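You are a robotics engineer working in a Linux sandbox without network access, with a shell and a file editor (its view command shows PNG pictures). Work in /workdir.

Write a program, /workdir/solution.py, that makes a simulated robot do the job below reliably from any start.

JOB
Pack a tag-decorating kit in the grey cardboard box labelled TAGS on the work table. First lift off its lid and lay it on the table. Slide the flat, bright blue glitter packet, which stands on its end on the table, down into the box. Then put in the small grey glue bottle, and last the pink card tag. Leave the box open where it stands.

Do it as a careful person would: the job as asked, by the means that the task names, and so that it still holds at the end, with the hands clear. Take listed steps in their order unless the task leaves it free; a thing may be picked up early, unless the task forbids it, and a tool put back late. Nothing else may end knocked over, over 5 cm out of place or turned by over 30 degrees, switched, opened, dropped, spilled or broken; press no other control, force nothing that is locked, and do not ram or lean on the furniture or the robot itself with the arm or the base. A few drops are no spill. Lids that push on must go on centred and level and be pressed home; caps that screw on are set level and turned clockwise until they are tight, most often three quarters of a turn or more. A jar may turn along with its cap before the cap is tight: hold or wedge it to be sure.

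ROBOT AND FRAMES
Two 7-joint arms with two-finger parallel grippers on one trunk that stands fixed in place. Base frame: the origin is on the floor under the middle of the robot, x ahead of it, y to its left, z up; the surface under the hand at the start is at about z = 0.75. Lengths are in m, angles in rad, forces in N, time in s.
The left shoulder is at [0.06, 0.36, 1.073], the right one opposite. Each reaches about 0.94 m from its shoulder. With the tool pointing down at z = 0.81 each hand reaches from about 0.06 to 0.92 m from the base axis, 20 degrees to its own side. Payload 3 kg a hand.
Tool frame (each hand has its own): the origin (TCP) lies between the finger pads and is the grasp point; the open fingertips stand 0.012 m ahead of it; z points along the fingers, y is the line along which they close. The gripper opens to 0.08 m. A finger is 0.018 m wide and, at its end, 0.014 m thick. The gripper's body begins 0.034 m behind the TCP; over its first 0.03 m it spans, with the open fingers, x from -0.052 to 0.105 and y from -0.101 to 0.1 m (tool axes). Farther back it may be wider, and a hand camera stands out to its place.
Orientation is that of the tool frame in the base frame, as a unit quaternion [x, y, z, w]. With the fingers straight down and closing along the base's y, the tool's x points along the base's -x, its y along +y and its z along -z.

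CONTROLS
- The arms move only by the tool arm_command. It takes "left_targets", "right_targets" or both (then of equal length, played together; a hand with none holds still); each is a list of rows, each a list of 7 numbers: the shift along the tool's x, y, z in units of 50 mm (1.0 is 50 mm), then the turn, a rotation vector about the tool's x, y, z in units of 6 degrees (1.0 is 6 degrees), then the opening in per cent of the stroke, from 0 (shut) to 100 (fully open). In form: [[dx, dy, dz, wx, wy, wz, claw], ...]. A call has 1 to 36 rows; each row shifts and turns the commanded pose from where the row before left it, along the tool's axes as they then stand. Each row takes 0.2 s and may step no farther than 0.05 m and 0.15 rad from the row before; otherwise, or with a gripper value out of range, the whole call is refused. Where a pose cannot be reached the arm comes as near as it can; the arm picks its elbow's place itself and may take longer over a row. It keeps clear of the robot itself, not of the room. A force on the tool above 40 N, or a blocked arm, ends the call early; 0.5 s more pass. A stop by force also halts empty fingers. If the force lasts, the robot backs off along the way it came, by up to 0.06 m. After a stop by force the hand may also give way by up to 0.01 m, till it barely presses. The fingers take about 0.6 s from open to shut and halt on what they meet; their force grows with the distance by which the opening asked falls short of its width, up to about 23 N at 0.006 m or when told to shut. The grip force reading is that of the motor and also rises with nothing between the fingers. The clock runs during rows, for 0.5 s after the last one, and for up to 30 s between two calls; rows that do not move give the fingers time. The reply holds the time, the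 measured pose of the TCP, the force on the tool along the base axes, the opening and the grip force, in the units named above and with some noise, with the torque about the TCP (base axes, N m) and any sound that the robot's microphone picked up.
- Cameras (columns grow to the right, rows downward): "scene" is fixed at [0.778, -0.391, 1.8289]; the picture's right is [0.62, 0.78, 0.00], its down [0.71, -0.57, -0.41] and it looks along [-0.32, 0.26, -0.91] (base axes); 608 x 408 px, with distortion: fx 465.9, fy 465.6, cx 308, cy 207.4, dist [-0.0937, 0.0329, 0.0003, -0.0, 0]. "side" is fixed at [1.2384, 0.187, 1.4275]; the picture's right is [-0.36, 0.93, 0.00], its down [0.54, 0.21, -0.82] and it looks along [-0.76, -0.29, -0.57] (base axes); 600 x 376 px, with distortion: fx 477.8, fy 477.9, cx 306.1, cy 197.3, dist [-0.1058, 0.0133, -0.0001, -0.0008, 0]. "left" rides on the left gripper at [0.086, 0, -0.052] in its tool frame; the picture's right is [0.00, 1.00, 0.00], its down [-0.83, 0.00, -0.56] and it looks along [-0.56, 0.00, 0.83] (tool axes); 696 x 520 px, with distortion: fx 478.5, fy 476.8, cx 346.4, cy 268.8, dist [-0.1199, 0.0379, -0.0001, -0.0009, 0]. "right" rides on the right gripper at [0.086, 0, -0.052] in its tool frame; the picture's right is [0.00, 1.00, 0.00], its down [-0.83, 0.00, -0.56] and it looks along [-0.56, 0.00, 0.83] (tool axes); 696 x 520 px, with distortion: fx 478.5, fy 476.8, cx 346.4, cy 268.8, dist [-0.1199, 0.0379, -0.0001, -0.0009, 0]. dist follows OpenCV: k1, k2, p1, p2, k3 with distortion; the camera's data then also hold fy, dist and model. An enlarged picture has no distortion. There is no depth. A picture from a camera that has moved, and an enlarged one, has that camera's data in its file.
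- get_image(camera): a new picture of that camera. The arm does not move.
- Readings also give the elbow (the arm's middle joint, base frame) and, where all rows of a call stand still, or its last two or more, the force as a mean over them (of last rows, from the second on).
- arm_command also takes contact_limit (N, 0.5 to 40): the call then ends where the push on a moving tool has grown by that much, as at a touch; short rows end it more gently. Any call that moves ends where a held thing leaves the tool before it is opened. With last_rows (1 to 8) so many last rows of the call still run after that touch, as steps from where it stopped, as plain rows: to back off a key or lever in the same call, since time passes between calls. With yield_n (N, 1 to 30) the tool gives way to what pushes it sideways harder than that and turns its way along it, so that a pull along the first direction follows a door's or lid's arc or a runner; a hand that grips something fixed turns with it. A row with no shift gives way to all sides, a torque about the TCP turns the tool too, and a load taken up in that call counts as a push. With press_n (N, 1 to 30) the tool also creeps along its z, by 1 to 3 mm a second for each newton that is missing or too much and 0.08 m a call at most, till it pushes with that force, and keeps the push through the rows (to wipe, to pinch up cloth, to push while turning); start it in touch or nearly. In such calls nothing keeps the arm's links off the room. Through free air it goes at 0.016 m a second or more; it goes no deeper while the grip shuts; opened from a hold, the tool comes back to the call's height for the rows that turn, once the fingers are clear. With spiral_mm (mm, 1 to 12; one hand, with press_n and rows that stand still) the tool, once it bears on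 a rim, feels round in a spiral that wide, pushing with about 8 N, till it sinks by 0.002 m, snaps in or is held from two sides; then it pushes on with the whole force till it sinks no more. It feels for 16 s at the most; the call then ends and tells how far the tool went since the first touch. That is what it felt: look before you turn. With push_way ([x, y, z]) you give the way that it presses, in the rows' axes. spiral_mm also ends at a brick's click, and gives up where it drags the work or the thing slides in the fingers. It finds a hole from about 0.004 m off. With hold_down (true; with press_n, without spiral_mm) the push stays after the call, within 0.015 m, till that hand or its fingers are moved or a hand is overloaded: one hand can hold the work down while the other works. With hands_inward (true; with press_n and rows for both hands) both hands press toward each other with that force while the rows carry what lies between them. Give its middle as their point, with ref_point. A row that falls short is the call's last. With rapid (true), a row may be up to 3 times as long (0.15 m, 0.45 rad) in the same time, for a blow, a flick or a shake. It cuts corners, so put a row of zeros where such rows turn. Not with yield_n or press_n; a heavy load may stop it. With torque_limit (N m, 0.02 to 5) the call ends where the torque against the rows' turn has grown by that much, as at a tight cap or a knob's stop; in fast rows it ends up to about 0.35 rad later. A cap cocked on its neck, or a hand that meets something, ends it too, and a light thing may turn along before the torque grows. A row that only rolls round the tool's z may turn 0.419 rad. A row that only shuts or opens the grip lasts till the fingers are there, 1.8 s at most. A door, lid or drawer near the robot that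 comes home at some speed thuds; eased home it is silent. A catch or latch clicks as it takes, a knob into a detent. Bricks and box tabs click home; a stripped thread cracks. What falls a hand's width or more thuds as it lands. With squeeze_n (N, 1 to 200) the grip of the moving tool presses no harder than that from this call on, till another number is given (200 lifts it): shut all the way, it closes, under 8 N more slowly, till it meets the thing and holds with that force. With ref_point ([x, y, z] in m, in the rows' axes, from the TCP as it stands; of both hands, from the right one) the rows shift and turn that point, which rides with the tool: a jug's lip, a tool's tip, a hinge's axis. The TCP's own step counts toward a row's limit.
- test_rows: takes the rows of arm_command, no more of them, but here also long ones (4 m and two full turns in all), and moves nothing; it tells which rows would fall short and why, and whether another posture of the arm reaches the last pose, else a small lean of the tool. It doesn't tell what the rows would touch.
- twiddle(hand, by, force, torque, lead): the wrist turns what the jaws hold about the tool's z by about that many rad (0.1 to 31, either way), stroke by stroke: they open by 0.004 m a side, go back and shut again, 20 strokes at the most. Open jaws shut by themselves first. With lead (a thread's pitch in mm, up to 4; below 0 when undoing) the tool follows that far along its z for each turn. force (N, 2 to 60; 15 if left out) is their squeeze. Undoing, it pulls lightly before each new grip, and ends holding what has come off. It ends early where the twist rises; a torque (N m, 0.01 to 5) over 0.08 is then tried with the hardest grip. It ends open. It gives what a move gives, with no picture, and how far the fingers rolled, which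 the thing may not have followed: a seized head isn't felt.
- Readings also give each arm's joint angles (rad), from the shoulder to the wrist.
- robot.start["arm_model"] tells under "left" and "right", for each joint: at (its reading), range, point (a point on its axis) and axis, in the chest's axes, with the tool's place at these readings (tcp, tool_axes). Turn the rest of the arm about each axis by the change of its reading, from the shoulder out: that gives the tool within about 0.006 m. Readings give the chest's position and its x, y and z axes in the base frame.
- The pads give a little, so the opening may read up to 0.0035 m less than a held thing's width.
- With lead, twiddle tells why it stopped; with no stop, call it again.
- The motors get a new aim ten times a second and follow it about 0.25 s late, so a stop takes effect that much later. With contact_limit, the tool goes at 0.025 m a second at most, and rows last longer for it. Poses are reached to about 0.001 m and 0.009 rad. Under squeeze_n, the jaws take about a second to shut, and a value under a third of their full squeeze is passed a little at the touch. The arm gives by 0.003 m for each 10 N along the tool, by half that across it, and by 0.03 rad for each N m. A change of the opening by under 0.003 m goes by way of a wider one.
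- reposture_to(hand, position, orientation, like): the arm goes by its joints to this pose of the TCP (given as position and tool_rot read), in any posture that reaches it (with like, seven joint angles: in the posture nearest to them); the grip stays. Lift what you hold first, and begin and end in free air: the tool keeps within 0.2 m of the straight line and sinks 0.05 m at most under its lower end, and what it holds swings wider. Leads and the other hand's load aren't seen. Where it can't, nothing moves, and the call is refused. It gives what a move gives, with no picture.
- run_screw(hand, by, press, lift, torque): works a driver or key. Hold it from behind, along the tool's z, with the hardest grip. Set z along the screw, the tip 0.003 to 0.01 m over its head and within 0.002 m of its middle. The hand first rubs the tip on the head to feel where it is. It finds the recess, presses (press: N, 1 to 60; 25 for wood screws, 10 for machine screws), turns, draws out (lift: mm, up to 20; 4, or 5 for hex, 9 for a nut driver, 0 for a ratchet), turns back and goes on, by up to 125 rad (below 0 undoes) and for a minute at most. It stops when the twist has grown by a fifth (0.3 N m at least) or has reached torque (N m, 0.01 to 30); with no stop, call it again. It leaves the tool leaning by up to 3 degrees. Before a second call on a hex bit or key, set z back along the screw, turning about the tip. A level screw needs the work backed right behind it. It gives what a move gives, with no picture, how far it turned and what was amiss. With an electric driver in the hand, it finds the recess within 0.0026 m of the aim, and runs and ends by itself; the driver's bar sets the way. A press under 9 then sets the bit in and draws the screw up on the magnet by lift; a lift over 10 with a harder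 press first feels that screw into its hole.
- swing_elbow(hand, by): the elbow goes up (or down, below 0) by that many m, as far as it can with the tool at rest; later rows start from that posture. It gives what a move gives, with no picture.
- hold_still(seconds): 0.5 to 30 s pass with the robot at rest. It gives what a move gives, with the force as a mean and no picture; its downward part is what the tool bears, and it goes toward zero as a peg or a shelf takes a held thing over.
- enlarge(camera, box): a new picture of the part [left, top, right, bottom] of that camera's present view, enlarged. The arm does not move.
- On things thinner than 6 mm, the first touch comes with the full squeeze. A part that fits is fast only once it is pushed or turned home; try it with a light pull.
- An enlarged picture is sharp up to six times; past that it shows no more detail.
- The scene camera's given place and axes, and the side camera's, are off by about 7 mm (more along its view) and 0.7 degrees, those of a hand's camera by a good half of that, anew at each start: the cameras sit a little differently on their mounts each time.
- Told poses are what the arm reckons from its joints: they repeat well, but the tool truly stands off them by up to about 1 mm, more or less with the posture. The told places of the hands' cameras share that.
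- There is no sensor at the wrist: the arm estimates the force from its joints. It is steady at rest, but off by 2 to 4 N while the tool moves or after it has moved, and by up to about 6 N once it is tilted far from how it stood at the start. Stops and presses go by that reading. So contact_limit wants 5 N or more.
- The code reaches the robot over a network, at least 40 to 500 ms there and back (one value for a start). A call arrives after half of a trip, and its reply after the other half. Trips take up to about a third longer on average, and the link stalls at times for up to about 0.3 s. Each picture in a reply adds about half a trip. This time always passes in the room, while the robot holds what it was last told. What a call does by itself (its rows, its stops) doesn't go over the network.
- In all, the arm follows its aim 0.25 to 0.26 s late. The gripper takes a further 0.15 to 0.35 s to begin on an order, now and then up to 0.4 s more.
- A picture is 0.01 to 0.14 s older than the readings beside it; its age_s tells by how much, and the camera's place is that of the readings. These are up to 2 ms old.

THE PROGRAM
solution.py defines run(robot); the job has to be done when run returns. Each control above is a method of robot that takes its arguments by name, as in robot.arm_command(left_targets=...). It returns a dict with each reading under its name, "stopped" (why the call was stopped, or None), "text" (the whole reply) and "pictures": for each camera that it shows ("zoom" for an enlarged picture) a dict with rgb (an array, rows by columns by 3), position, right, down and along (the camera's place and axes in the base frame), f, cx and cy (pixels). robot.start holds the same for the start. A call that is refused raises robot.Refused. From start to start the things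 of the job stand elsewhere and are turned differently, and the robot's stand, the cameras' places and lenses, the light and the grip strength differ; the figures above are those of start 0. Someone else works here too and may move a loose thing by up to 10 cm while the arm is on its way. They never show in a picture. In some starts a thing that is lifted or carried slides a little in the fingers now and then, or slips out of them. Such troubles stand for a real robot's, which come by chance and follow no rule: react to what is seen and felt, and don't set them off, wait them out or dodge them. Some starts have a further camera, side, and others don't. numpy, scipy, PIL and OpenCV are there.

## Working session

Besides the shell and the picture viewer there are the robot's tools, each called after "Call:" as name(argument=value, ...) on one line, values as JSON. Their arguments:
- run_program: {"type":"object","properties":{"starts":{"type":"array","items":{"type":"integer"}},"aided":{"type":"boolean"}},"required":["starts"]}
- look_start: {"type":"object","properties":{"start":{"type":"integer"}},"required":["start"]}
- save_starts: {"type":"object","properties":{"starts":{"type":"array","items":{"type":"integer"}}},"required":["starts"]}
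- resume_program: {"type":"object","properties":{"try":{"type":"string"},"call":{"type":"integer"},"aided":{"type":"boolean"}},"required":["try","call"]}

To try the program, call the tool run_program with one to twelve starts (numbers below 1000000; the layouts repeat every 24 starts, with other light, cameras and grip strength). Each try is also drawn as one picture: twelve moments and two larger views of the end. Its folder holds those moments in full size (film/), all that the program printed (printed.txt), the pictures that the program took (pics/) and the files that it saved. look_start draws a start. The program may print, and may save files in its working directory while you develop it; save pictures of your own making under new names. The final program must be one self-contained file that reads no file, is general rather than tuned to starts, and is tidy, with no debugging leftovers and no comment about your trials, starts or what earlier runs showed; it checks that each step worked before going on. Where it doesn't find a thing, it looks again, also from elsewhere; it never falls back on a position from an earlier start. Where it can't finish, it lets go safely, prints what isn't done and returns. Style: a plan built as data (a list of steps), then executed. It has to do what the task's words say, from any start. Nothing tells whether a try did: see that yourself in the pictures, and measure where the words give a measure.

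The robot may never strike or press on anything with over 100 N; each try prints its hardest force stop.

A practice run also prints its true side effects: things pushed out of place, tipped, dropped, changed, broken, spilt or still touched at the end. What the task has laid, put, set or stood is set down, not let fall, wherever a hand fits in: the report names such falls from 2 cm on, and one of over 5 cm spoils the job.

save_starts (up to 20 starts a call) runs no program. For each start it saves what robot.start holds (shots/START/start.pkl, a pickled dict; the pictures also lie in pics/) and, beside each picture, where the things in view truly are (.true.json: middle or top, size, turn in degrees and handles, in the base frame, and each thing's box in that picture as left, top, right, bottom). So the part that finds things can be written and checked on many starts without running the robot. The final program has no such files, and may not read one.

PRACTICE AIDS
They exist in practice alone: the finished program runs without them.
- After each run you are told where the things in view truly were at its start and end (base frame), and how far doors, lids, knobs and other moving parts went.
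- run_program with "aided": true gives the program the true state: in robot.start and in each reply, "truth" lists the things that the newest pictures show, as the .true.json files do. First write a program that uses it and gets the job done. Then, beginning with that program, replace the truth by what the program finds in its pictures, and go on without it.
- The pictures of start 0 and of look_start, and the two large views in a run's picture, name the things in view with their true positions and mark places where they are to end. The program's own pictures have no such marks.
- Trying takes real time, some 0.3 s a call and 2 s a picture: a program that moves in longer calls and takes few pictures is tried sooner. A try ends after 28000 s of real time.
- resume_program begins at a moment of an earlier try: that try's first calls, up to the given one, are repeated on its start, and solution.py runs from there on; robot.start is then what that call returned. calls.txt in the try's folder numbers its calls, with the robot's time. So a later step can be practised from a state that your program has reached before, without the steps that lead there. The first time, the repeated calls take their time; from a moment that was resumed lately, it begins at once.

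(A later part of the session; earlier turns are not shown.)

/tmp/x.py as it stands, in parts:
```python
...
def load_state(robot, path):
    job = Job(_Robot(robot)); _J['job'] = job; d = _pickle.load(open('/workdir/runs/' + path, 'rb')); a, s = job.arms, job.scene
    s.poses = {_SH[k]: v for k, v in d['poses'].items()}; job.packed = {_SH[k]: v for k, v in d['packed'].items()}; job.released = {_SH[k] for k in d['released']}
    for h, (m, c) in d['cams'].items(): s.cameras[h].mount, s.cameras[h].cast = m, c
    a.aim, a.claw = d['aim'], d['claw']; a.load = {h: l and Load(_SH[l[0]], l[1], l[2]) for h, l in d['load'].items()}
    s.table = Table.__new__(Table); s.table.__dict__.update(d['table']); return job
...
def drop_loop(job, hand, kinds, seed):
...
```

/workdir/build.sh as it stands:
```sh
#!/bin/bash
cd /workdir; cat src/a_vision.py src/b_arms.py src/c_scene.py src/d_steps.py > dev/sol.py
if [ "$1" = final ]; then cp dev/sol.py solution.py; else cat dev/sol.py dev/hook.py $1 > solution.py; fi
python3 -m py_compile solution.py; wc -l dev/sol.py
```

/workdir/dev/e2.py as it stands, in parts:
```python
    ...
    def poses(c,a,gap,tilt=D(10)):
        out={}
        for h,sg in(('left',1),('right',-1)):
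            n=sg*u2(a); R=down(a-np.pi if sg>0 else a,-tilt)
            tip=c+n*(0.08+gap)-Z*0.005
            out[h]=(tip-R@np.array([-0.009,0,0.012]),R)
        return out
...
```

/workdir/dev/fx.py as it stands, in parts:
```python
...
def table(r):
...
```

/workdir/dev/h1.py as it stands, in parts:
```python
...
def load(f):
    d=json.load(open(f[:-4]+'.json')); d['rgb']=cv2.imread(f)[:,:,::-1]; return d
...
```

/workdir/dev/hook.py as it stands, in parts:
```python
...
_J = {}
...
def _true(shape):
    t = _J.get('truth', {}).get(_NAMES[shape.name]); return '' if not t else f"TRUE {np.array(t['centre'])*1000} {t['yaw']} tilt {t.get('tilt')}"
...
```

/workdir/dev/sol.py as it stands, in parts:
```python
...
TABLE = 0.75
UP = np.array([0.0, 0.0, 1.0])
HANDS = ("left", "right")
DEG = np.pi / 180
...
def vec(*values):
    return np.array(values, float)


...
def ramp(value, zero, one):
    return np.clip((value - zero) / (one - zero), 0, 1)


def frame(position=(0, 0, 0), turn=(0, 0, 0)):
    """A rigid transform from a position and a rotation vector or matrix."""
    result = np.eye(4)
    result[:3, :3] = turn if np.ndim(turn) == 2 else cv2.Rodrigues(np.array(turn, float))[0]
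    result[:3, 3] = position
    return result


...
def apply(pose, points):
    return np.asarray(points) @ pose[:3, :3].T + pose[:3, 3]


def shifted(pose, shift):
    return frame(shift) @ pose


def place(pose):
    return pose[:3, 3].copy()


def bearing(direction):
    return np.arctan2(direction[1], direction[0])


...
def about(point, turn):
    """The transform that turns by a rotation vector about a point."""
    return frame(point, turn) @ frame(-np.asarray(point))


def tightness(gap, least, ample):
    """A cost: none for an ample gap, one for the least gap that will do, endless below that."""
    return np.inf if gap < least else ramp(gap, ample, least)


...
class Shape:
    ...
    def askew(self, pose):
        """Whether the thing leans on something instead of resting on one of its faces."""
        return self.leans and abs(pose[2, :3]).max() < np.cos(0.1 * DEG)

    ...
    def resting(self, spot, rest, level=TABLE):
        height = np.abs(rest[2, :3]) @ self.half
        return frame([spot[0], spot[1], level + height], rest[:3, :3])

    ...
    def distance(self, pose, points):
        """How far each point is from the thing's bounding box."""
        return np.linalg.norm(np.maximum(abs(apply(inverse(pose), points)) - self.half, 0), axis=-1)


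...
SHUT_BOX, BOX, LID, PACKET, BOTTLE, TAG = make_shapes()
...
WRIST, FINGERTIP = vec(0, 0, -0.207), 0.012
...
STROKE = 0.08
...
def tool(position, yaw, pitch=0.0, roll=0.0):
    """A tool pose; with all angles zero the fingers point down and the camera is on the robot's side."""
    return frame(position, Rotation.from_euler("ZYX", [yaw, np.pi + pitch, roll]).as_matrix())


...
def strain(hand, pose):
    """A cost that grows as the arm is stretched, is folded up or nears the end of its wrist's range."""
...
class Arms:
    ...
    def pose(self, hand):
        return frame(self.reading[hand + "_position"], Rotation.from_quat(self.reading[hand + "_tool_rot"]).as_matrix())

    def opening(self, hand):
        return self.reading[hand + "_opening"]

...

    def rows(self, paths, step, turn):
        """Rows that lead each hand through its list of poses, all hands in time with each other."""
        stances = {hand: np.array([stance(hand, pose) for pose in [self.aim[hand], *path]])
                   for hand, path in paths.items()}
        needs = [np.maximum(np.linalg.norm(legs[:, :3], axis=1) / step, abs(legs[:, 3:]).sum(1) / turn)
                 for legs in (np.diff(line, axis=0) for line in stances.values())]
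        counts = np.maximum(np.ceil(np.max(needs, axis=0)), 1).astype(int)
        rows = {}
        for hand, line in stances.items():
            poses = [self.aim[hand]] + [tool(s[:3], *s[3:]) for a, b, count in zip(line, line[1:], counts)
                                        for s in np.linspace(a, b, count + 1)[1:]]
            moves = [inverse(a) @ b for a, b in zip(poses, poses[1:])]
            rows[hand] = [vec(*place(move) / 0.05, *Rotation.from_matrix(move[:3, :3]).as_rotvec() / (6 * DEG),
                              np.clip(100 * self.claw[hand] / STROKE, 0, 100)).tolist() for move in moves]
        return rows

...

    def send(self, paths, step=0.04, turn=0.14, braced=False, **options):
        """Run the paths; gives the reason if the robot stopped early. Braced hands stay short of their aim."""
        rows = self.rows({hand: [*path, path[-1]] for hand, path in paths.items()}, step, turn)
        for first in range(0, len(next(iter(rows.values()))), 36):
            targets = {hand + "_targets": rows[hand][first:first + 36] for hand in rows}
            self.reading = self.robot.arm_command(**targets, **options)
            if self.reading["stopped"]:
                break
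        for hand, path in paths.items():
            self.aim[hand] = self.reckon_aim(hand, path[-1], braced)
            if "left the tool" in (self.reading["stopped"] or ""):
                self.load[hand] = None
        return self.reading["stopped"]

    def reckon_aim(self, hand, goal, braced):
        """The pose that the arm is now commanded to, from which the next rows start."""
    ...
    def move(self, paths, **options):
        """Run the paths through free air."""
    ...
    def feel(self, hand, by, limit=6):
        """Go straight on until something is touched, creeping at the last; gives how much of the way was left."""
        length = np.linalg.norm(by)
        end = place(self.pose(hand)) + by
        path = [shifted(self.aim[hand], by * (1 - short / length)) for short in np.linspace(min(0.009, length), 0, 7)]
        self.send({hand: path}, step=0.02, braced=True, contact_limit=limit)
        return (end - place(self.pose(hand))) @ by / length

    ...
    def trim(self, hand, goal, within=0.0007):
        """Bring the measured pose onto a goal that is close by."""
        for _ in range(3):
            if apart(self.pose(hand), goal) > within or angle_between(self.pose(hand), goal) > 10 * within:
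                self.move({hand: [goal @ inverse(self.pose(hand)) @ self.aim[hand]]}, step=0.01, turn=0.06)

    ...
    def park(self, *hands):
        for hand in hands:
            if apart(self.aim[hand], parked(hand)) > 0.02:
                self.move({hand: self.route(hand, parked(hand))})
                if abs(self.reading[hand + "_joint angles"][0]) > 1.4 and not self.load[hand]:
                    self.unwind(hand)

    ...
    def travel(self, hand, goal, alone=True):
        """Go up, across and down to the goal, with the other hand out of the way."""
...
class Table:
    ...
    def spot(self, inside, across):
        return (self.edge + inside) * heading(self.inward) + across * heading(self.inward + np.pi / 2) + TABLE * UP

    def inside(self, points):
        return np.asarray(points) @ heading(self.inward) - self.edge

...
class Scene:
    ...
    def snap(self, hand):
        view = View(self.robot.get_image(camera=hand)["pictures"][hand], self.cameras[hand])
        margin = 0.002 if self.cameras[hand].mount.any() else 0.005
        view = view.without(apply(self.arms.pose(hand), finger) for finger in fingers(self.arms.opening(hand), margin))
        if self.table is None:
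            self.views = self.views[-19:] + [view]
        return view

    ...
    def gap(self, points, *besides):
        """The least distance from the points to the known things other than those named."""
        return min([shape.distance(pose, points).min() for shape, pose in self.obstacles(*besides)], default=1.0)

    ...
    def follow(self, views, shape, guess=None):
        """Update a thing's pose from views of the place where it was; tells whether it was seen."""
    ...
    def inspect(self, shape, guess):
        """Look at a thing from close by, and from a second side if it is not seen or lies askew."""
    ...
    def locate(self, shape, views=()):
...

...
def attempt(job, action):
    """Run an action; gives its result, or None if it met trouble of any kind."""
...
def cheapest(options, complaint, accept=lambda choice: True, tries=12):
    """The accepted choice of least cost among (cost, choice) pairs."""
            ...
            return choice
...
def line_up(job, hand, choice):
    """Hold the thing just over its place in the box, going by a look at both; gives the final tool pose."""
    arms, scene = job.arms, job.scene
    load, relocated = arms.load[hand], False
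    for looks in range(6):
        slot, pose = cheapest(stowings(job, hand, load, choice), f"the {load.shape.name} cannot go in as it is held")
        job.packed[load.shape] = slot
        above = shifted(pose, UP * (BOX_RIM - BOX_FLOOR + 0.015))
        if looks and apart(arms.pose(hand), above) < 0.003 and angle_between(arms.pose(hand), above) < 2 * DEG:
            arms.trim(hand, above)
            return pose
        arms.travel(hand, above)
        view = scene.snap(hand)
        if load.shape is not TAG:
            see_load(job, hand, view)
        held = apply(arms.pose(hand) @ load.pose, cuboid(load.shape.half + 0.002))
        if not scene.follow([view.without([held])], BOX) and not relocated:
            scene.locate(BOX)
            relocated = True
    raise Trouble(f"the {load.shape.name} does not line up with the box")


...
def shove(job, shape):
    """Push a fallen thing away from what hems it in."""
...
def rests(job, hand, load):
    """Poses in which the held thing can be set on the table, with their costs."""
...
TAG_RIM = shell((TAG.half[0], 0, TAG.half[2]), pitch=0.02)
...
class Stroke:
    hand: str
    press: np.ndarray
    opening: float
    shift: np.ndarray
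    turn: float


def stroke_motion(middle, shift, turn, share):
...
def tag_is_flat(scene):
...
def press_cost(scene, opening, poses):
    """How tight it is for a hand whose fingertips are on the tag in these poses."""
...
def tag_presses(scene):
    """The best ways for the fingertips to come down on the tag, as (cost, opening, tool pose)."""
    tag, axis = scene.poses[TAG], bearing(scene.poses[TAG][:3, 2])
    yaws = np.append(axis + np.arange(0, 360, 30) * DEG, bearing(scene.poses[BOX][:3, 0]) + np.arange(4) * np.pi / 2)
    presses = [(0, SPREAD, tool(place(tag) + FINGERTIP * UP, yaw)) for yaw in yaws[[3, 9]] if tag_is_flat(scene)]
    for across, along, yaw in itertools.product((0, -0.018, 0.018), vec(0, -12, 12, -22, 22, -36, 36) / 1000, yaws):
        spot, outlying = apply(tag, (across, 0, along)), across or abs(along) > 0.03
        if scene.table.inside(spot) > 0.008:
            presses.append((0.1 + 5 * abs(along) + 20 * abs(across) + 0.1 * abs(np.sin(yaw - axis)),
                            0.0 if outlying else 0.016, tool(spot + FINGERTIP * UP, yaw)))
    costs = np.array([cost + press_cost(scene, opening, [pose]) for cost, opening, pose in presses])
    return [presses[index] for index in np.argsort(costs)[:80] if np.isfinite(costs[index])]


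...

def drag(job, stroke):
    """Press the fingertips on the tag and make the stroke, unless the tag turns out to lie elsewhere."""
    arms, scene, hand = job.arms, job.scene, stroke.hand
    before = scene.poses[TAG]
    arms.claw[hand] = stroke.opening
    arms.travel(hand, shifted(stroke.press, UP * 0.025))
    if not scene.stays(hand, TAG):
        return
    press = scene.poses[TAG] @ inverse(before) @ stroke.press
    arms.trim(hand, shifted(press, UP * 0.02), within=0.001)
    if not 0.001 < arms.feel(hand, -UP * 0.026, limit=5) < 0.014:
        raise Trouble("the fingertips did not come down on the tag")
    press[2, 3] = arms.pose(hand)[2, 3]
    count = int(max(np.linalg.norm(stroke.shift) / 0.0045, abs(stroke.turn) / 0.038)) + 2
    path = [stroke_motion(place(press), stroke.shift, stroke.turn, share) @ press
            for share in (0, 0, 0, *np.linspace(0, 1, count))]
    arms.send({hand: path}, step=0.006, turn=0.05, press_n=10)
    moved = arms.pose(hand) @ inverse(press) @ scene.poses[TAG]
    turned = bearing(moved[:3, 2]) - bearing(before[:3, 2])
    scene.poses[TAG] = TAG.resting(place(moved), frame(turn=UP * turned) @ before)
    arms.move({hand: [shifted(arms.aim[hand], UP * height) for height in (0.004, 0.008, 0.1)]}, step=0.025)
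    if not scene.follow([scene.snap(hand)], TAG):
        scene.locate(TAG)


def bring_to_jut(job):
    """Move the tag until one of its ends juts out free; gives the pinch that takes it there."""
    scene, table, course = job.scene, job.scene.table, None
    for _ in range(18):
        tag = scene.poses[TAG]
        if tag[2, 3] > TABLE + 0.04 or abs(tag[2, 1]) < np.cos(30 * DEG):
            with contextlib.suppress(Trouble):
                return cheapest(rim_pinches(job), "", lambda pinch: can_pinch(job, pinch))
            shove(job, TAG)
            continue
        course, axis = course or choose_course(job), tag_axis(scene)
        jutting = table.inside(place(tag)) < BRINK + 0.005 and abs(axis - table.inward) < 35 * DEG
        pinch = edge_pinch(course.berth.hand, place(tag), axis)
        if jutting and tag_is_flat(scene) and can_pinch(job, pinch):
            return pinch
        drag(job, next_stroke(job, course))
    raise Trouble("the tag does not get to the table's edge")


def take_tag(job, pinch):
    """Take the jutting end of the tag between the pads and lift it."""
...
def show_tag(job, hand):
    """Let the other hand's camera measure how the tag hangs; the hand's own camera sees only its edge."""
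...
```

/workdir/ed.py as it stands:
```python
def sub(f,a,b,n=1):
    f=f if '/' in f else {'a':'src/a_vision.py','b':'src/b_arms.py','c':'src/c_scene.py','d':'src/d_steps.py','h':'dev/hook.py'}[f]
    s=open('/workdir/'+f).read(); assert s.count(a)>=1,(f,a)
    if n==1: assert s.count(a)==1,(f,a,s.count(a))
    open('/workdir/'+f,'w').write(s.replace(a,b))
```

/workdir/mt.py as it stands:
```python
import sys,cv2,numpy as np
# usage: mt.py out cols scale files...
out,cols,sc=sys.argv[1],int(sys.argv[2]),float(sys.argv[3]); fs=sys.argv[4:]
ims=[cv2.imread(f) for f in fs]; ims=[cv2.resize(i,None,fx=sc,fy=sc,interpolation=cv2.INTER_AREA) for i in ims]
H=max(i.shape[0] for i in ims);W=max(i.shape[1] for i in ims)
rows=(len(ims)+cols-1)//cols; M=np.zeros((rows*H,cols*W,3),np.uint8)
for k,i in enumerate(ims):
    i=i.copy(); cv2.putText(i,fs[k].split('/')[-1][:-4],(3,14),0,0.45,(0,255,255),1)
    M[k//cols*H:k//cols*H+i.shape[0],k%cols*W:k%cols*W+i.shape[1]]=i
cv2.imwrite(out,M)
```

```bash
cd /workdir && rm -rf src_bak_041; cp -r src src_bak_041; grep -E "TROUBLE|next_stroke [lr]|choose_course \(|inside|SOUND|> shove|> set_down|follow (glit|glue)|load " runs/041_start179/log.txt | sed 's/; the commanded.*//; s/SOUND.*heard/heard/' | cut -c1-140 | awk '!(/follow/ && /moved [0-2]\./)' ; grep -E "TROUBLE|follow card.*moved [0-9]{2}" runs/041_start182/log.txt runs/038_start174/log.txt | cut -c1-160
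```

```text
[  68.9 c28] follow glitter packet True m0.81 s1.00 [ 639.5 -289.6  805.5] x6.3 up1.0 moved 5.5 
[ 113.2 c48] follow glitter packet True m1.00 s0.30 [ 640.5 -292.5  805.5] x6.2 up1.0 moved 3.1 
[ 113.2 c48] follow glue bottle True m0.98 s0.52 [521.1 223.1 792.5] x9.8 up1.0 moved 6.0 
[ 142.7 c57] follow glitter packet True m0.81 s1.00 [ 639.3 -289.4  805.5] x6.4 up1.0 moved 3.4 
[ 165.3 c66] TROUBLE stopped in row 6 (right hand): the held thing left the tool
[ 186.5 c75] follow glitter packet True m0.96 s1.00 [ 738.1 -276.2  785.5] x137.4 up-0.0 moved 5.1 
[ 213.1 c86] > set_down
[ 227.8 c91] load glitter packet True m0.80 s0.36 in hand [28.2  0.8 31.8] lean [67.1  0.1] world [ 527.6 -523.3  844.5] 
[ 266.9 c108] load glitter packet True m0.92 s0.52 in hand [ 1.   0.6 50.1] lean [0.2 0.2] world [ 517.9 -299.9  959.7] 
[ 288.7 c115] inside glitter packet True 9646  
[ 300.6 c119] follow glue bottle True m0.99 s1.00 [516.7 227.6 792.5] x9.5 up1.0 moved 6.3 
[ 328.1 c131]    heard: thud stopped in row 12 (right hand): the held thing left the tool
[ 331.4 c131] TROUBLE stopped in row 12 (right hand): the held thing left the tool
[ 388.8 c153] > set_down
[ 402.2 c158] load glue bottle False m0.02 s0.60 in hand [23.3  0.  29. ] lean [-45.  -0.] world [532.7 197.8 832.2] 
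[ 404.6 c159] TROUBLE stopped in row 1 (left hand): the held thing left the tool
[ 456.4 c180] > set_down
[ 471.0 c185] load glue bottle True m0.74 s0.73 in hand [22.7  1.2 29.2] lean [-45.7  -0.5] world [534.6 198.  833.2] 
[ 518.9 c204] load glue bottle True m0.69 s0.66 in hand [ 0.   0.  45.7] lean [-0. -0.] world [ 463.6 -320.1  947.1] 
[ 541.1 c211] inside glue bottle True 708  
[ 556.4 c216] < choose_course ('right', 0.15) cpu 1.2
[ 556.4 c216] < next_stroke left op 0.068 shift [-116.   31.    0.] turn 58 cpu 0.3
[ 585.2 c225] < next_stroke left op 0.016 shift [-69.  14.   0.] turn 0 cpu 0.4
[ 609.3 c233] < next_stroke left op 0.016 shift [-5.  3.  0.] turn 0 cpu 0.4
[ 669.8 c256] TROUBLE stopped in row 10 (right hand): the held thing left the tool
[ 699.5 c269] < choose_course ('right', 0.15) cpu 1.2
[ 699.5 c269] < next_stroke left op 0.068 shift [-77.  21.   0.] turn 0 cpu 0.4
[ 724.4 c277] < next_stroke left op 0.016 shift [-51.   1.   0.] turn 0 cpu 0.5
[ 788.3 c300]    heard: thud stopped in row 8 (right hand): the held thing left the tool
[ 790.8 c300] TROUBLE stopped in row 8 (right hand): the held thing left the tool
[ 819.0 c313] < choose_course ('right', 0.15) cpu 1.3
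[ 819.0 c313] < next_stroke left op 0.068 shift [-57.  57.   0.] turn 13 cpu 0.3
[ 843.5 c321] < next_stroke left op 0.016 shift [-63.   4.   0.] turn 0 cpu 0.4
[ 867.6 c329] < next_stroke left op 0.016 shift [-7.  2.  0.] turn 0 cpu 0.4
[ 937.7 c355] load card tag True m1.00 s0.89 in hand [-0.1 -0.  48.6] lean [-0. -0.] world [ 531.  -250.1  991.9] 
[ 964.4 c364] inside card tag True 6054  
runs/041_start182/log.txt:[ 160.2 c67] TROUBLE stopped in row 5 (left hand): the held thing left the tool; the commanded pose is now the measured one
runs/041_start182/log.txt:[ 382.6 c161] TROUBLE stopped in row 11 (right hand): the held thing left the tool; the commanded pose is now the measured one
runs/038_start174/log.txt:[ 241.6 c110] follow card tag True m1.00 s1.00 [618.   10.5 750.4] x-73.5 up-0.0 moved 57.3 
runs/038_start174/log.txt:[ 269.6 c119] follow card tag True m1.00 s1.00 [571.4  55.4 750.4] x-76.1 up-0.0 moved 12.7 
runs/038_start174/log.txt:[ 292.2 c127] follow card tag True m1.00 s1.00 [490.1  93.7 750.4] x-88.5 up-0.0 moved 14.1 
runs/038_start174/log.txt:[ 366.0 c158] TROUBLE stopped in row 13 (right hand): the held thing left the tool; the commanded pose is now the measured one
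```

```bash
cd /workdir && awk '/c14[5-9]\]|c15[0-9]\]|c25[0-6]\]|c29[4-9]\]|c300\]/' runs/041_start179/log.txt | sed 's/; the commanded.*//; s/SOUND.*heard/heard/' | cut -c1-200; python3 mt.py pics/a.png 2 0.8 runs/041_start179/dbg_158_load_bottle.jpg runs/041_start179/dbg_185_load_bottle.jpg runs/041_start179/dbg_204_load_bottle.jpg runs/041_start179/dbg_091_load_packet.jpg
```

```text
[ 369.0 c145]   l [424.3  21.4 918.6] [-158.2   45.2    0.4] err [-0.9  0.9 -1.4] 0.4 F [-0.3  1.  -0.3] op 0.046 q[ 1.  -0.1 -1.2]   
[ 375.0 c146]   l [424.4  21.7 797. ] [-158.    45.1    0.4] err [-0.8  1.2 -0.7] 0.3 F [-0.1  1.3  1.4] op 0.046 q[ 1.1 -0.2 -1.4] {'contact_limit': 12}  
[ 375.0 c147] follow glue bottle True m0.81 s1.00 [489.4  44.8 764. ] x-67.3 up0.0 moved 2.5 
[ 377.0 c148]   l [428.2  18.5 797.6] [-157.1   44.6   -0.4] err [-0.3  0.3 -0.6] 0.3 F [0.2 1.9 0.4] op 0.046 q[ 1.1 -0.2 -1.4]   
[ 378.4 c149]   l [427.6  19.3 797.6] [-157.6   45.     0.5] err [-0.4  0.5 -0.6] 0.3 F [ 0.4  1.8 -0.2] op 0.046 q[ 1.1 -0.2 -1.4]   
[ 382.0 c150]   l [455.3  30.3 768.5] [-157.6   45.     0.5] err [-0.  -0.1  0.2] 0.2 F [0.5 0.6 0.6] op 0.046 q[ 1.  -0.2 -1.5] {'contact_limit': 8}  
[ 383.9 c151]   l [455.2  30.2 768.6] [-157.7   45.1    0.3] err [-0.1 -0.2  0.3] 0.2 F [0.2 0.6 0.6] op 0.0148 q[ 1.  -0.2 -1.5]   
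[ 385.9 c152]   l [454.5  30.5 798.5] [-157.7   45.1    0.3] err [-0.8  0.2  0.1] 0.2 F [-1.6  0.9  0.2] op 0.0148 q[ 1.  -0.2 -1.4]   
[ 388.8 c153]   l [ 552.1   30.7 1030.2] [-157.6   45.1    0.4] err [-0.   0.8  0.2] 0.1 F [ 0.2  1.  -2.1] op 0.0148 q[ 0.9 -0.2 -1.1]   
[ 388.8 c153] < fetch left cpu 0.4
[ 388.8 c153] > set_down
[ 399.0 c156]   l [530.  202.2 920.5] [-59.8 -45.3  -0. ] err [-0.9  1.1  0.5] 0.4 F [ 0.1  0.7 -0.2] op 0.0146 q[ 0.8 -0.6  1.7]   
[ 402.2 c157]   l [530.6 201.4 869.2] [-59.8 -45.3  -0. ] err [-0.3  0.3 -0.3] 0.4 F [-1.3  0.   2.7] op 0.0 q[ 0.8 -0.5  1.8] {'contact_limit': 12}  
[ 402.2 c158] load glue bottle False m0.02 s0.60 in hand [23.3  0.  29. ] lean [-45.  -0.] world [532.7 197.8 832.2] 
[ 404.6 c159]   l [530.6 201.5 869.2] [-60.  -45.2  -0.1] err [-0.3  0.4 24.7] 0.2 F [-0.5  0.8  0.4] op 0.0 q[ 0.8 -0.5  1.8]  stopped in row 1 (left hand): the held thing left the tool [0.03, 0.04, 
[ 404.6 c159] ! Trouble in set_down stopped in row 1 (left hand): the held thing left the tool
[ 404.6 c159] TROUBLE stopped in row 1 (left hand): the held thing left the tool
[ 655.0 c250]   r [391.9 154.7 754. ] [81.1  0.  56. ] err [0.  0.4 0.1] 0.2 F [0.7 1.9 0.7] op 0.0104 q[ 0.7  0.5 -1.7] {'squeeze_n': 4}  
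[ 656.6 c251]   r [392.7 155.2 765. ] [81.1 -0.1 56.3] err [0.4 1.1 1.3] 0.3 F [ 1.1 -0.8  1.9] op 0.007 q[ 0.7  0.5 -1.7]  stopped in row 3 (right hand): the held thing left the tool [-0.12, -0.25, 0
[ 659.1 c252]   r [391.8 154.2 778.2] [81.2  0.  55.9] err [-1.3  0.2 -0.5] 0.1 F [-3.  -0.4  5.6] op 0.0042 q[ 0.7  0.6 -1.7]   
[ 662.7 c253]   r [394.9 153.5 803.1] [81.2  0.1 55.9] err [ 0.6 -0.3 -0.6] 0.2 F [1.8 0.7 2.2] op 0.0 q[ 0.7  0.6 -1.7]   
[ 665.6 c254]   r [396.8 153.3 842.2] [81.1  0.1 55.5] err [ 0.5 -0.2 -1.5] 0.6 F [ 0.7  0.7 -2.5] op 0.0 q[ 0.6  0.6 -1.6]   
[ 667.0 c255]   r [396.7 153.3 842. ] [81.1  0.1 55.5] err [ 0.3 -0.2 -1.3] 0.4 F [ 0.4  0.7 -2.2] op 0.0 q[ 0.6  0.6 -1.6] {'squeeze_n': 200}  
[ 669.8 c256]   r [477.9 141.4 958.4] [81.8 -0.  31.5] err [ -6.7   1.5 -71.6] 31.5 F [ 0.8  0.5 -1.4] op 0.0 q[ 0.3  0.8 -1.1]  stopped in row 10 (right hand): the held thing left the tool [-0.14, 0.
[ 669.8 c256] ! Trouble in take_tag stopped in row 10 (right hand): the held thing left the tool
[ 669.8 c256] TROUBLE stopped in row 10 (right hand): the held thing left the tool
[ 775.5 c294]   r [393.7 151.5 763. ] [85.9 -0.1 56.5] err [ 0.4  0.5 -0.7] 0.6 F [ 1.  -0.6 -0.4] op 0.008 q[ 0.9  0.3 -1.7]  stopped in row 3 (right hand): the held thing left the tool [0.07, -0.31,
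[ 777.9 c295]   r [394.1 151.  777.7] [86.5  0.1 55.7] err [ 0.  0. -1.] 0.4 F [ 0.5  0.1 -0.1] op 0.0056 q[ 0.9  0.3 -1.7]   
[ 779.8 c296]   r [394.3 151.1 793.4] [86.5 -0.  56.4] err [ -1.    0.2 -10.3] 0.5 F [ 1.2 -0.4  4. ] op 0.0012 q[ 0.9  0.3 -1.7]  stopped in row 5 (right hand): the held thing left the tool [-0.19, -
[ 783.1 c297]   r [398.5 149.9 841.6] [86.5  0.2 55.3] err [ 1.2 -0.9 -2.1] 0.8 F [ 1.2  0.7 -1.7] op 0.0 q[ 0.9  0.3 -1.6]   
[ 784.4 c298]   r [398.4 149.8 841.5] [86.5  0.2 55.3] err [-0.1 -0.1 -0.1] 0.6 F [ 0.6  0.9 -2. ] op 0.0 q[ 0.9  0.3 -1.6] {'squeeze_n': 200}  
[ 788.3 c299]   r [ 487.7  145.3 1029.4] [86.3 -0.1 -0.6] err [ 1.2  0.5 -0.6] 0.6 F [-0.2 -1.  -1.1] op 0.0 q[ 0.3  0.7 -0.3]   
[ 788.3 c299] < take_tag  cpu 0.1
[ 788.3 c299] > stow
[ 788.3 c299] > show_tag
[ 788.3 c300]    heard: thud stopped in row 8 (right hand): the held thing left the tool
[ 790.8 c300]   r [ 504.2    7.7 1033.1] [55.7 -0.3 -0.1] err [-27.8 257.7  -6.9] 55.7 F [-0.7 -0.9 -0.2] op 0.0 q[ 0.1  0.6 -0.1]  stopped in row 8 (right hand): the held thing left the tool [0.16, 0
[ 790.8 c300] ! Trouble in show_tag stopped in row 8 (right hand): the held thing left the tool
[ 790.8 c300] ! Trouble in stow stopped in row 8 (right hand): the held thing left the tool
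[ 790.8 c300] TROUBLE stopped in row 8 (right hand): the held thing left the tool
```

View /workdir/pics/a.png

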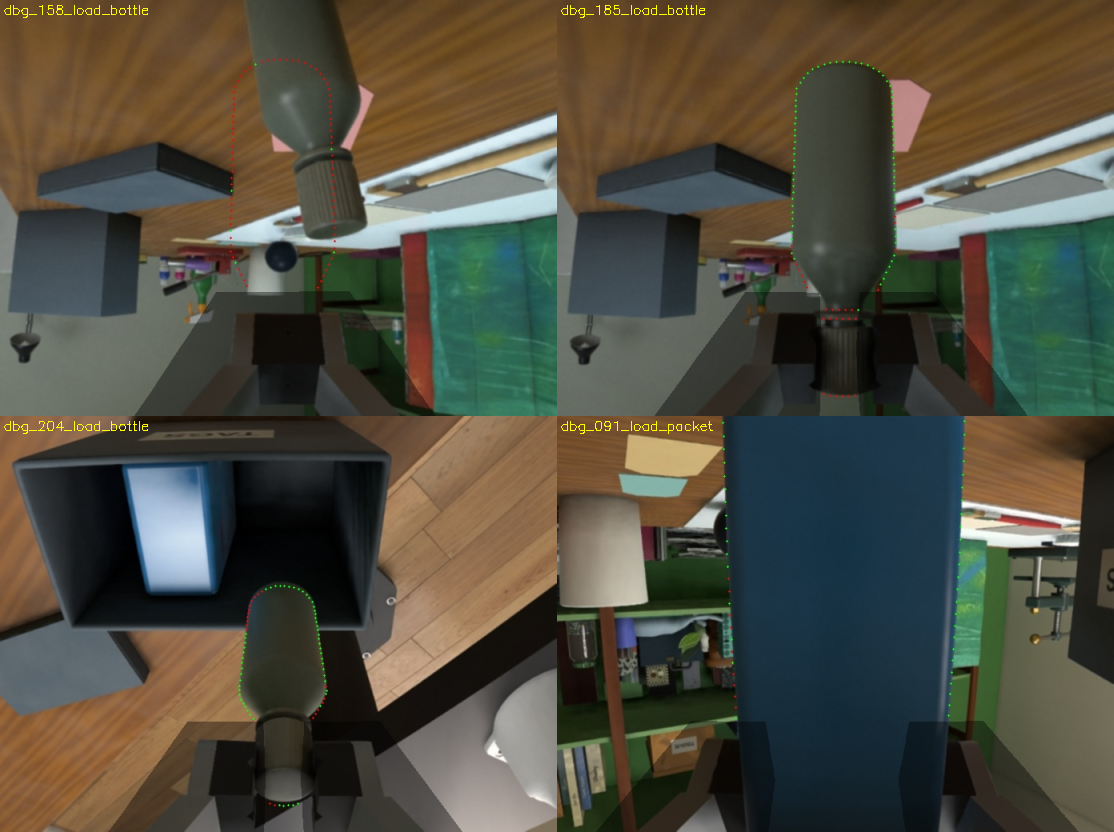

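```bash
cd /workdir && head -3 runs/040_start160/calls.txt; grep -n "860\.\|859\.\|876\." runs/040_start160/calls.txt | head; cat dev/drop.py
```

```text
1 2.6 s arm_command
2 2.7 s get_image
3 2.9 s get_image
369:369 860.0 s arm_command
370:370 860.0 s get_image
378:378 876.6 s arm_command
379:379 876.7 s get_image

# forced drops (development only)
_line = line_up
_dropped = set()
def line_up(job, hand, aside):
    arms = job.arms; load = arms.load[hand]
    if load.shape is not TAG and load.shape not in _dropped:
        _dropped.add(load.shape)
        rng = np.random.default_rng(int(abs(arms.robot.start['left_position'][0]) * 1e4) + len(_dropped))
        slot, pose = cheapest(stowings(job, hand, load), 'x')
        a, b = overhead(hand, arms.aim[hand]), overhead(hand, pose)
        share = rng.choice([-0.5, 0, 0.3, 0.6])
        arms.park(OTHER[hand])
        path = [between(arms.aim[hand], a, 0.5)] if share < 0 else [a, tool(*(lambda s: (s[:3], *s[3:]))(stance(hand, a) * (1 - share) + stance(hand, b) * share))]
        arms.move({hand: path}, step=0.03, turn=0.1)
        arms.claw[hand] = load.width + 0.004
        arms.send({hand: [frame((0,0,0)) @ arms.aim[hand] @ frame((0.01, 0, 0), (0, 0.25 * rng.uniform(-1, 1), 0))]}, step=0.003, turn=0.05)
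        arms.load[hand] = None
        _say('FORCED DROP', load.shape.name, share)
        raise Trouble('forced drop')
    return _line(job, hand, aside)
```

```bash
cd /workdir && cat > dev/t_x.py <<'E'

def run(robot):
    job = load_state(robot, '035_start160/state_074.pkl'); arms, scene = job.arms, job.scene
    for h in HANDS: arms.aim[h] = arms.pose(h); arms.load[h] = None
    arms.park(*HANDS)
    scene.poses.pop(TAG, None)
    scene.inspect(TAG, TAG.resting((.525, .331), frame(turn=UP * 108 * DEG) @ TAG.rests[0], TABLE + .022))
    for rolldeg in (1.0, 2.0):
        tag, lid = scene.poses[TAG], scene.poses[LID]
        way = tag[:3, 0] * np.sign(tag[:3, 0] @ (place(tag) - place(lid)))
        edge = place(tag) - TAG.half[0] * way
        print('way', way, 'bare', LID.distance(lid, edge - 0.016 * way - .005 * UP), 'T', _true(TAG), 'L', _true(LID))
        hand = 'left'
        press = min((tool(edge + FINGERTIP * UP, bearing(way) + s * np.pi / 2) for s in (-1, 1)), key=lambda p: strain(hand, p))
        press = about(edge, np.cross(UP, way) * -rolldeg * DEG) @ press
        arms.claw[hand] = 0.008
        arms.travel(hand, shifted(press, UP * 0.02)); arms.trim(hand, shifted(press, UP * 0.02))
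        arms.feel(hand, -UP * 0.026, limit=5); press[2, 3] = arms.pose(hand)[2, 3]
        for op in (0.008, 0.026, 0.044, 0.062, 0.08):
            arms.claw[hand] = op
            p = shifted(press, way * (op - .008) / 2); p[2, 3] = arms.aim[hand][2, 3]
            arms.send({hand: [arms.aim[hand], p, p]}, step=0.005, press_n=12)
            scene.snap(hand); print(op, arms.opening(hand), arms.reading[hand + '_wrist_torque'], 'T', _true(TAG), 'L', _true(LID))
        arms.move({hand: [shifted(arms.aim[hand], UP * height) for height in (0.004, 0.008, 0.1)]}, step=0.025)
        scene.locate(LID); scene.locate(TAG); print('T', _true(TAG), 'L', _true(LID))
        if scene.poses[TAG][2, 3] < TABLE + .02: break
E
cat dev/state.py dev/tagdrop.py dev/t_x.py > /tmp/x.py; ./build.sh /tmp/x.py
```

```text
1918 dev/sol.py
```

Call:
resume_program(try="040_start160", call=370, aided=true)

```text
start 160: the program ran to its end; ended at 904 s after 24 calls; force stops 1, the hardest at 40 N; side effects: none; picture: runs/042_start160/film.png
truly, at the start (base frame, m): grey tag box lid middle [0.533, -0.196, 0.882], turned 47.0 degrees; work table top [0.83, 0.0, 0.75], turned -90.0 degrees; blue glitter pack middle [0.476, -0.373, 0.806], turned 90.0 degrees; small glue bottle middle [0.652, 0.157, 0.792], turned 147.0 degrees; pink card tag middle [0.659, 0.347, 0.75], turned -17.0 degrees; grey tag box middle [0.533, -0.196, 0.82], turned 47.0 degrees; wooden paste brush middle [0.75, 0.21, 0.758], turned -88.0 degrees
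truly, at the end (base frame, m): grey tag box lid middle [0.508, 0.354, 0.761], turned 60.0 degrees; work table top [0.83, 0.0, 0.75], turned -90.0 degrees; blue glitter pack middle [0.546, -0.18, 0.81], turned 138.0 degrees; small glue bottle middle [0.497, -0.209, 0.796], turned 128.0 degrees; pink card tag middle [0.529, 0.288, 0.77], turned -90.0 degrees; bone folder middle [0.76, 0.401, 0.756], turned -82.0 degrees; wooden paste brush middle [0.75, 0.21, 0.758], turned -88.0 degrees; rubber stamp middle [0.705, 0.595, 0.789], turned -90.0 degrees; blue glued book block middle [0.553, 0.66, 0.786], turned 3.0 degrees; paste dish middle [0.83, 0.29, 0.762], turned -90.0 degrees; rust glued book block middle [0.55, 0.66, 0.762], turned 0.0 degrees; ink pad middle [0.85, 0.44, 0.76], turned -87.0 degrees; teal painted board middle [0.55, -0.66, 0.751], turned -86.0 degrees; grey cover board middle [0.845, 0.15, 0.754], turned -87.0 degrees; punch lever middle [0.786, -0.6, 0.844], turned to -0.0 degrees (shut 0.0, open 13.0); index card middle [0.685, 0.7, 0.75], turned -90.0 degrees
truly, parts that move: punch lever turns from 0 (shut) to 13 (open) degrees: -0 at the start, -0 to -0 on the way, -0 at the end; rust orange flap turns from 0 (shut) to 180 (open) degrees: 0 at the start, 0 to 0 on the way, 0 at the end; pink and orange flap turns from 0 (shut) to 180 (open) degrees: 0 at the start, 0 to 0 on the way, 0 at the end
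way [ 0.04  -0.999 -0.   ] bare 0.0 T TRUE [526. 340. 772.] -88.0 tilt 0 L TRUE [507. 362. 761.] 60.0 tilt 0
0.008 0.0081 [-0.24, 0.06, 0.01] T TRUE [526. 340. 772.] -88.0 tilt 0 L TRUE [507. 362. 761.] 60.0 tilt 0
0.026 0.026 [-0.27, 0.08, -0.08] T TRUE [527. 333. 772.] -88.0 tilt 0 L TRUE [507. 360. 761.] 60.0 tilt 0
0.044 0.0442 [-0.22, 0.23, -0.08] T TRUE [529. 321. 772.] -87.0 tilt 0 L TRUE [509. 355. 761.] 60.0 tilt 0
0.062 0.0624 [-0.17, 0.25, -0.05] T TRUE [530. 304. 772.] -87.0 tilt 0 L TRUE [509. 355. 761.] 60.0 tilt 0
0.08 0.0798 [-0.08, 0.19, -0.12] T TRUE [530. 288. 772.] -88.0 tilt 0 L TRUE [508. 354. 761.] 60.0 tilt 0
T TRUE [529. 288. 770.] -90.0 tilt 23 L TRUE [508. 354. 761.] 60.0 tilt 0
```

```bash
cd /workdir && sed 's/; the commanded.*//' runs/042_start160/log.txt | cut -c1-200 | tail -28
```

```text
[ 867.0 c1]   r [ 496.3 -599.7 1172. ] [-0.2  0.1  0.2] err [-3.7  0.3  2. ] 0.3 F [0.8 0.6 0.4] op 0.0 q[-0.1 -0.4 -0.1]   
[ 870.1 c2]   l [520.7 331.7 965.6] [-3.7 19.9 -0. ] err [ 0.5  0.4 -0.5] 0.2 F [-0.1  2.   0.5] op 0.016 q[ 0.1 -0.1  0. ]   
[ 870.1 c3] follow card tag True m1.00 s1.00 [525.2 339.7 772.4] x92.3 up0.0 moved 8.7 TRUE [526. 340. 772.] -88.0 tilt 0
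[ 872.9 c4]   l [524.7 367.8 920.3] [2.1 0.1 1.3] err [ 0.6 -0.1  0.3] 0.4 F [-1.4  1.2  0.2] op 0.0081 q[ 0.1 -0.1  0. ]   
[ 878.3 c5]   l [524.8 367.1 804.4] [2.5 0.  1. ] err [ 0.7 -0.8  0. ] 0.2 F [0.6 2.8 1.4] op 0.0081 q[ 0.1 -0.1  0.1] {'contact_limit': 12}  
[ 879.5 c6]   l [524.  368.2 804.5] [2.5 0.  1. ] err [ 0.4 -0.3  0.1] 0.4 F [0.  2.5 1.5] op 0.0081 q[ 0.1 -0.1  0.1]   
[ 881.5 c7]   l [524.7 368.2 784.9] [2.5 0.  1. ] err [ 1.  -0.2  6.5] 0.3 F [-0.1  1.2  2.4] op 0.0081 q[ 0.1 -0.1  0.2] {'contact_limit': 5} stopped in row 4 (left hand): touch [-0.25, 0.05, 0.07]
[ 882.8 c8]   l [524.9 368.1 784.7] [ 2.1 -0.2  1.1] err [ 0.8  0.2 -0.2] 0.4 F [ 0.1  3.3 11.6] op 0.0081 q[ 0.1 -0.1  0.2] {'press_n': 12}  
[ 884.4 c10]   l [524.2 366.1 784.8] [ 1.9 -0.2  1. ] err [-0.3  7.2 -0. ] 0.4 F [-0.3  1.6  1.9] op 0.026 q[ 0.1 -0.1  0.2] {'press_n': 12} stopped in row 3 (left hand): the force on the tool passed 
[ 887.1 c12]   l [525.9 351.9 784.5] [ 2.2 -0.4  0.8] err [ 1.1  2.  -0.3] 0.5 F [-1.3  6.7 12.4] op 0.0442 q[ 0.1 -0.1  0.2] {'press_n': 12}  
[ 889.3 c14]   l [526.1 341.1 784.5] [ 2.4 -0.4  0.6] err [0.9 0.2 0. ] 0.6 F [ 0.8  6.2 12.6] op 0.0624 q[ 0.1 -0.1  0.1] {'press_n': 12}  
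[ 891.5 c16]   l [526.  330.9 784.4] [ 2.5 -0.3  0.5] err [ 0.4 -1.  -0.1] 0.7 F [ 1.1  5.1 10.4] op 0.0798 q[ 0.2 -0.1  0.1] {'press_n': 12}  
[ 893.6 c18]   l [524.7 330.6 880.3] [2.4 0.  1. ] err [-1.  -1.1 -4.2] 0.2 F [1.  1.3 0.5] op 0.0795 q[ 0.2 -0.1  0.1]   
[ 896.2 c19]   l [501.6 361.3 954.2] [-0.  20.   0.2] err [ 0.2  0.3 -0.5] 0.2 F [-1.6  1.9  0.3] op 0.0795 q[ 0.2 -0.2  0. ]   
[ 896.2 c20] follow lid True m0.80 s0.87 [506.7 353.1 761. ] x59.9 up1.0 moved 8.0 TRUE [508. 354. 761.] 60.0 tilt 0
[ 898.2 c21]   l [520.3 340.1 965.3] [-2.4 20.2 -0. ] err [-0.1  0.2 -0.8] 0.2 F [-1.3  1.4  1.2] op 0.0795 q[ 0.2 -0.1  0. ]   
[ 898.2 c22] follow card tag True m0.85 s1.00 [527.7 287.3 769.5] x89.6 up-0.3 ASKEW 23 moved 52.5 TRUE [529. 288. 770.] -90.0 tilt 23
[ 903.7 c23]   l [524.4 345.  965.5] [-82.4  20.3   0.1] err [-0.2  0.5 -0.6] 0.3 F [-1.9  1.3  0. ] op 0.0795 q[ 0.2 -0.1 -0.4]   
[ 903.7 c24] follow card tag True m0.85 s1.00 [527.8 287.3 769.1] x89.7 up-0.3 ASKEW 23 moved 0.5 TRUE [529. 288. 770.] -90.0 tilt 23
```

```bash
cd /workdir && python3 - <<'E'
from ed import sub
sub('b','''    def rows(self, paths, step, turn):
        """Rows that lead each hand through its list of poses, all hands in time with each other."""''','''    def rows(self, paths, step, turn, widen=0.0):
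        """Rows that lead each hand through its list of poses, all in time with each other, while the jaws widen."""''')
sub('b','''            rows[hand] = [vec(*place(move) / 0.05, *Rotation.from_matrix(move[:3, :3]).as_rotvec() / (6 * DEG),
                              np.clip(100 * self.claw[hand] / STROKE, 0, 100)).tolist() for move in moves]
''','''            claws = np.clip((self.claw[hand] + np.linspace(0, widen, len(moves))) / STROKE, 0, 1)
            rows[hand] = [vec(*place(move) / 0.05, *Rotation.from_matrix(move[:3, :3]).as_rotvec() / (6 * DEG),
                              100 * claw).tolist() for move, claw in zip(moves, claws)]
''')
sub('b','''braced=False, **options):''','''braced=False, widen=0.0, **options):''')
sub('b','''for hand, path in paths.items()}, step, turn)
''','''for hand, path in paths.items()}, step, turn, widen)
''')
sub('b','''            self.aim[hand] = self.reckon_aim(hand, path[-1], braced)
''','''            self.aim[hand] = self.reckon_aim(hand, path[-1], braced)
            self.claw[hand] += widen
''')
sub('d','''    shift: np.ndarray
    turn: float
''','''    shift: np.ndarray
    turn: float
    widen: float = 0.0
''')
sub('d','''def drag(job, stroke):''','''def strokes_off_lid(scene):
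    """The lid would slide along under the tag, so one fingertip holds it down while the other opens the tag away."""
    tag, lid = scene.poses[TAG], scene.poses[LID]
    for axis, sign, quarter, hand in itertools.product((0, 2), (-1, 1), (-1, 1), HANDS):
        way = sign * tag[:3, axis]
        edge, landing = place(tag) - TAG.half[axis] * way, apply(shifted(tag, 0.07 * way), TAG_RIM)
        on_lid = LID.distance(lid, edge + np.arange(-0.018, 0.2, 0.002)[:, None] * way - 0.005 * UP) == 0
        press = about(edge, np.cross(way, UP) * DEG) @ tool(edge + FINGERTIP * UP, bearing(way) + quarter * np.pi / 2)
        stroke = Stroke(hand, press, 0.008, 0.036 * way, 0, widen=0.072)
        room = (tightness(scene.table.inside(landing).min(), -0.02, 0.05) + ramp(scene.gap(landing, TAG, LID), 0.05, 0)
                + press_cost(scene, STROKE, [press, shifted(press, stroke.shift)]))
        if on_lid[0]:
            yield room + strain(hand, press) + 0.02 * on_lid.sum() - 10 * TAG.half[axis], stroke


def drag(job, stroke):''')
sub('d','''    before = scene.poses[TAG]
    arms.claw[hand] = stroke.opening''','''    before, propped = scene.poses[TAG], not tag_is_flat(scene)
    arms.claw[hand] = stroke.opening''')
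sub('d','''step=0.006, turn=0.05, press_n=10)''','''step=0.006, turn=0.05, widen=stroke.widen, press_n=10)''')
sub('d','''    if not scene.follow([scene.snap(hand)], TAG):
        scene.locate(TAG)


def bring''','''    view = scene.snap(hand)
    if propped:
        scene.inspect(LID, scene.poses[LID])
    if not scene.follow([view], TAG):
        scene.locate(TAG)


def bring''')
sub('d','''            shove(job, TAG)
            continue
''','''            shove(job, TAG)
            continue
        if not tag_is_flat(scene) and not TAG.askew(tag):
            drag(job, cheapest(strokes_off_lid(scene), "the tag cannot be slid off the lid"))
            continue
''')
sub('d','''            presses.append((0.1 + 5 * abs(along) + 20 * abs(across) + 0.1 * abs(np.sin(yaw - axis)),
                            0.0 if outlying else 0.016, tool(spot + FINGERTIP * UP, yaw)))
''','''            cost = 5 * abs(along) + 20 * abs(across) + 100 * (spot[2] - tag[2, 3]) + 0.1 * abs(np.sin(yaw - axis))
            presses.append((0.1 + cost, 0.0 if outlying else 0.016, tool(spot + FINGERTIP * UP, yaw)))
''')
E
cat > dev/t_x.py <<'E'

def run(robot):
    job = load_state(robot, '035_start160/state_074.pkl'); arms, scene = job.arms, job.scene
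    for h in HANDS: arms.aim[h] = arms.pose(h); arms.load[h] = None
    arms.park(*HANDS)
    scene.poses.pop(TAG, None)
    def again(job):
        job.scene.locate(TAG); p = bring_to_jut(job); take_tag(job, p); show_tag(job, p.hand); return p.hand
    hand = attempt(job, again); print(hand, _J['n'], _true(TAG), _true(LID))
    if hand: drop_loop(job, hand, ['lidedge', 'lid', 'lidedge'], 5)
E
cat dev/state.py dev/tagdrop.py dev/t_x.py > /tmp/x.py; ./build.sh /tmp/x.py
```

```text
1942 dev/sol.py
```

Call:
resume_program(try="040_start160", call=370, aided=true)

```text
start 160: the program ran to its end; ended at 1058 s after 78 calls; force stops 0; side effects: none; picture: runs/043_start160/film.png
truly, at the start (base frame, m): grey tag box lid middle [0.533, -0.196, 0.882], turned 47.0 degrees; work table top [0.83, 0.0, 0.75], turned -90.0 degrees; blue glitter pack middle [0.476, -0.373, 0.806], turned 90.0 degrees; small glue bottle middle [0.652, 0.157, 0.792], turned 147.0 degrees; pink card tag middle [0.659, 0.347, 0.75], turned -17.0 degrees; grey tag box middle [0.533, -0.196, 0.82], turned 47.0 degrees; wooden paste brush middle [0.75, 0.21, 0.758], turned -88.0 degrees
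truly, at the end (base frame, m): grey tag box lid middle [0.509, 0.361, 0.761], turned 60.0 degrees; work table top [0.83, 0.0, 0.75], turned -90.0 degrees; blue glitter pack middle [0.546, -0.18, 0.81], turned 138.0 degrees; small glue bottle middle [0.497, -0.209, 0.796], turned 128.0 degrees; pink card tag middle [0.432, 0.101, 0.75], turned -90.0 degrees; grey tag box middle [0.532, -0.197, 0.82], turned 48.0 degrees; wooden paste brush middle [0.75, 0.21, 0.758], turned -88.0 degrees; blue glued book block middle [0.553, 0.66, 0.786], turned 3.0 degrees; red flat brush middle [0.764, -0.01, 0.758], turned -86.0 degrees; rust glued book block middle [0.55, 0.66, 0.762], turned 0.0 degrees; rubber stamp middle [0.705, 0.595, 0.789], turned -90.0 degrees
truly, parts that move: punch lever turns from 0 (shut) to 13 (open) degrees: -0 at the start, -0 to -0 on the way, -0 at the end; left table drawer slides from 0 (shut) to 320 (open) mm: 0 at the start, 0 to 0 on the way, 0 at the end
Trouble: the tag is no longer where it was
None 78 TRUE [432. 101. 750.] -90.0 tilt 0 TRUE [509. 361. 761.] 60.0 tilt 0
```

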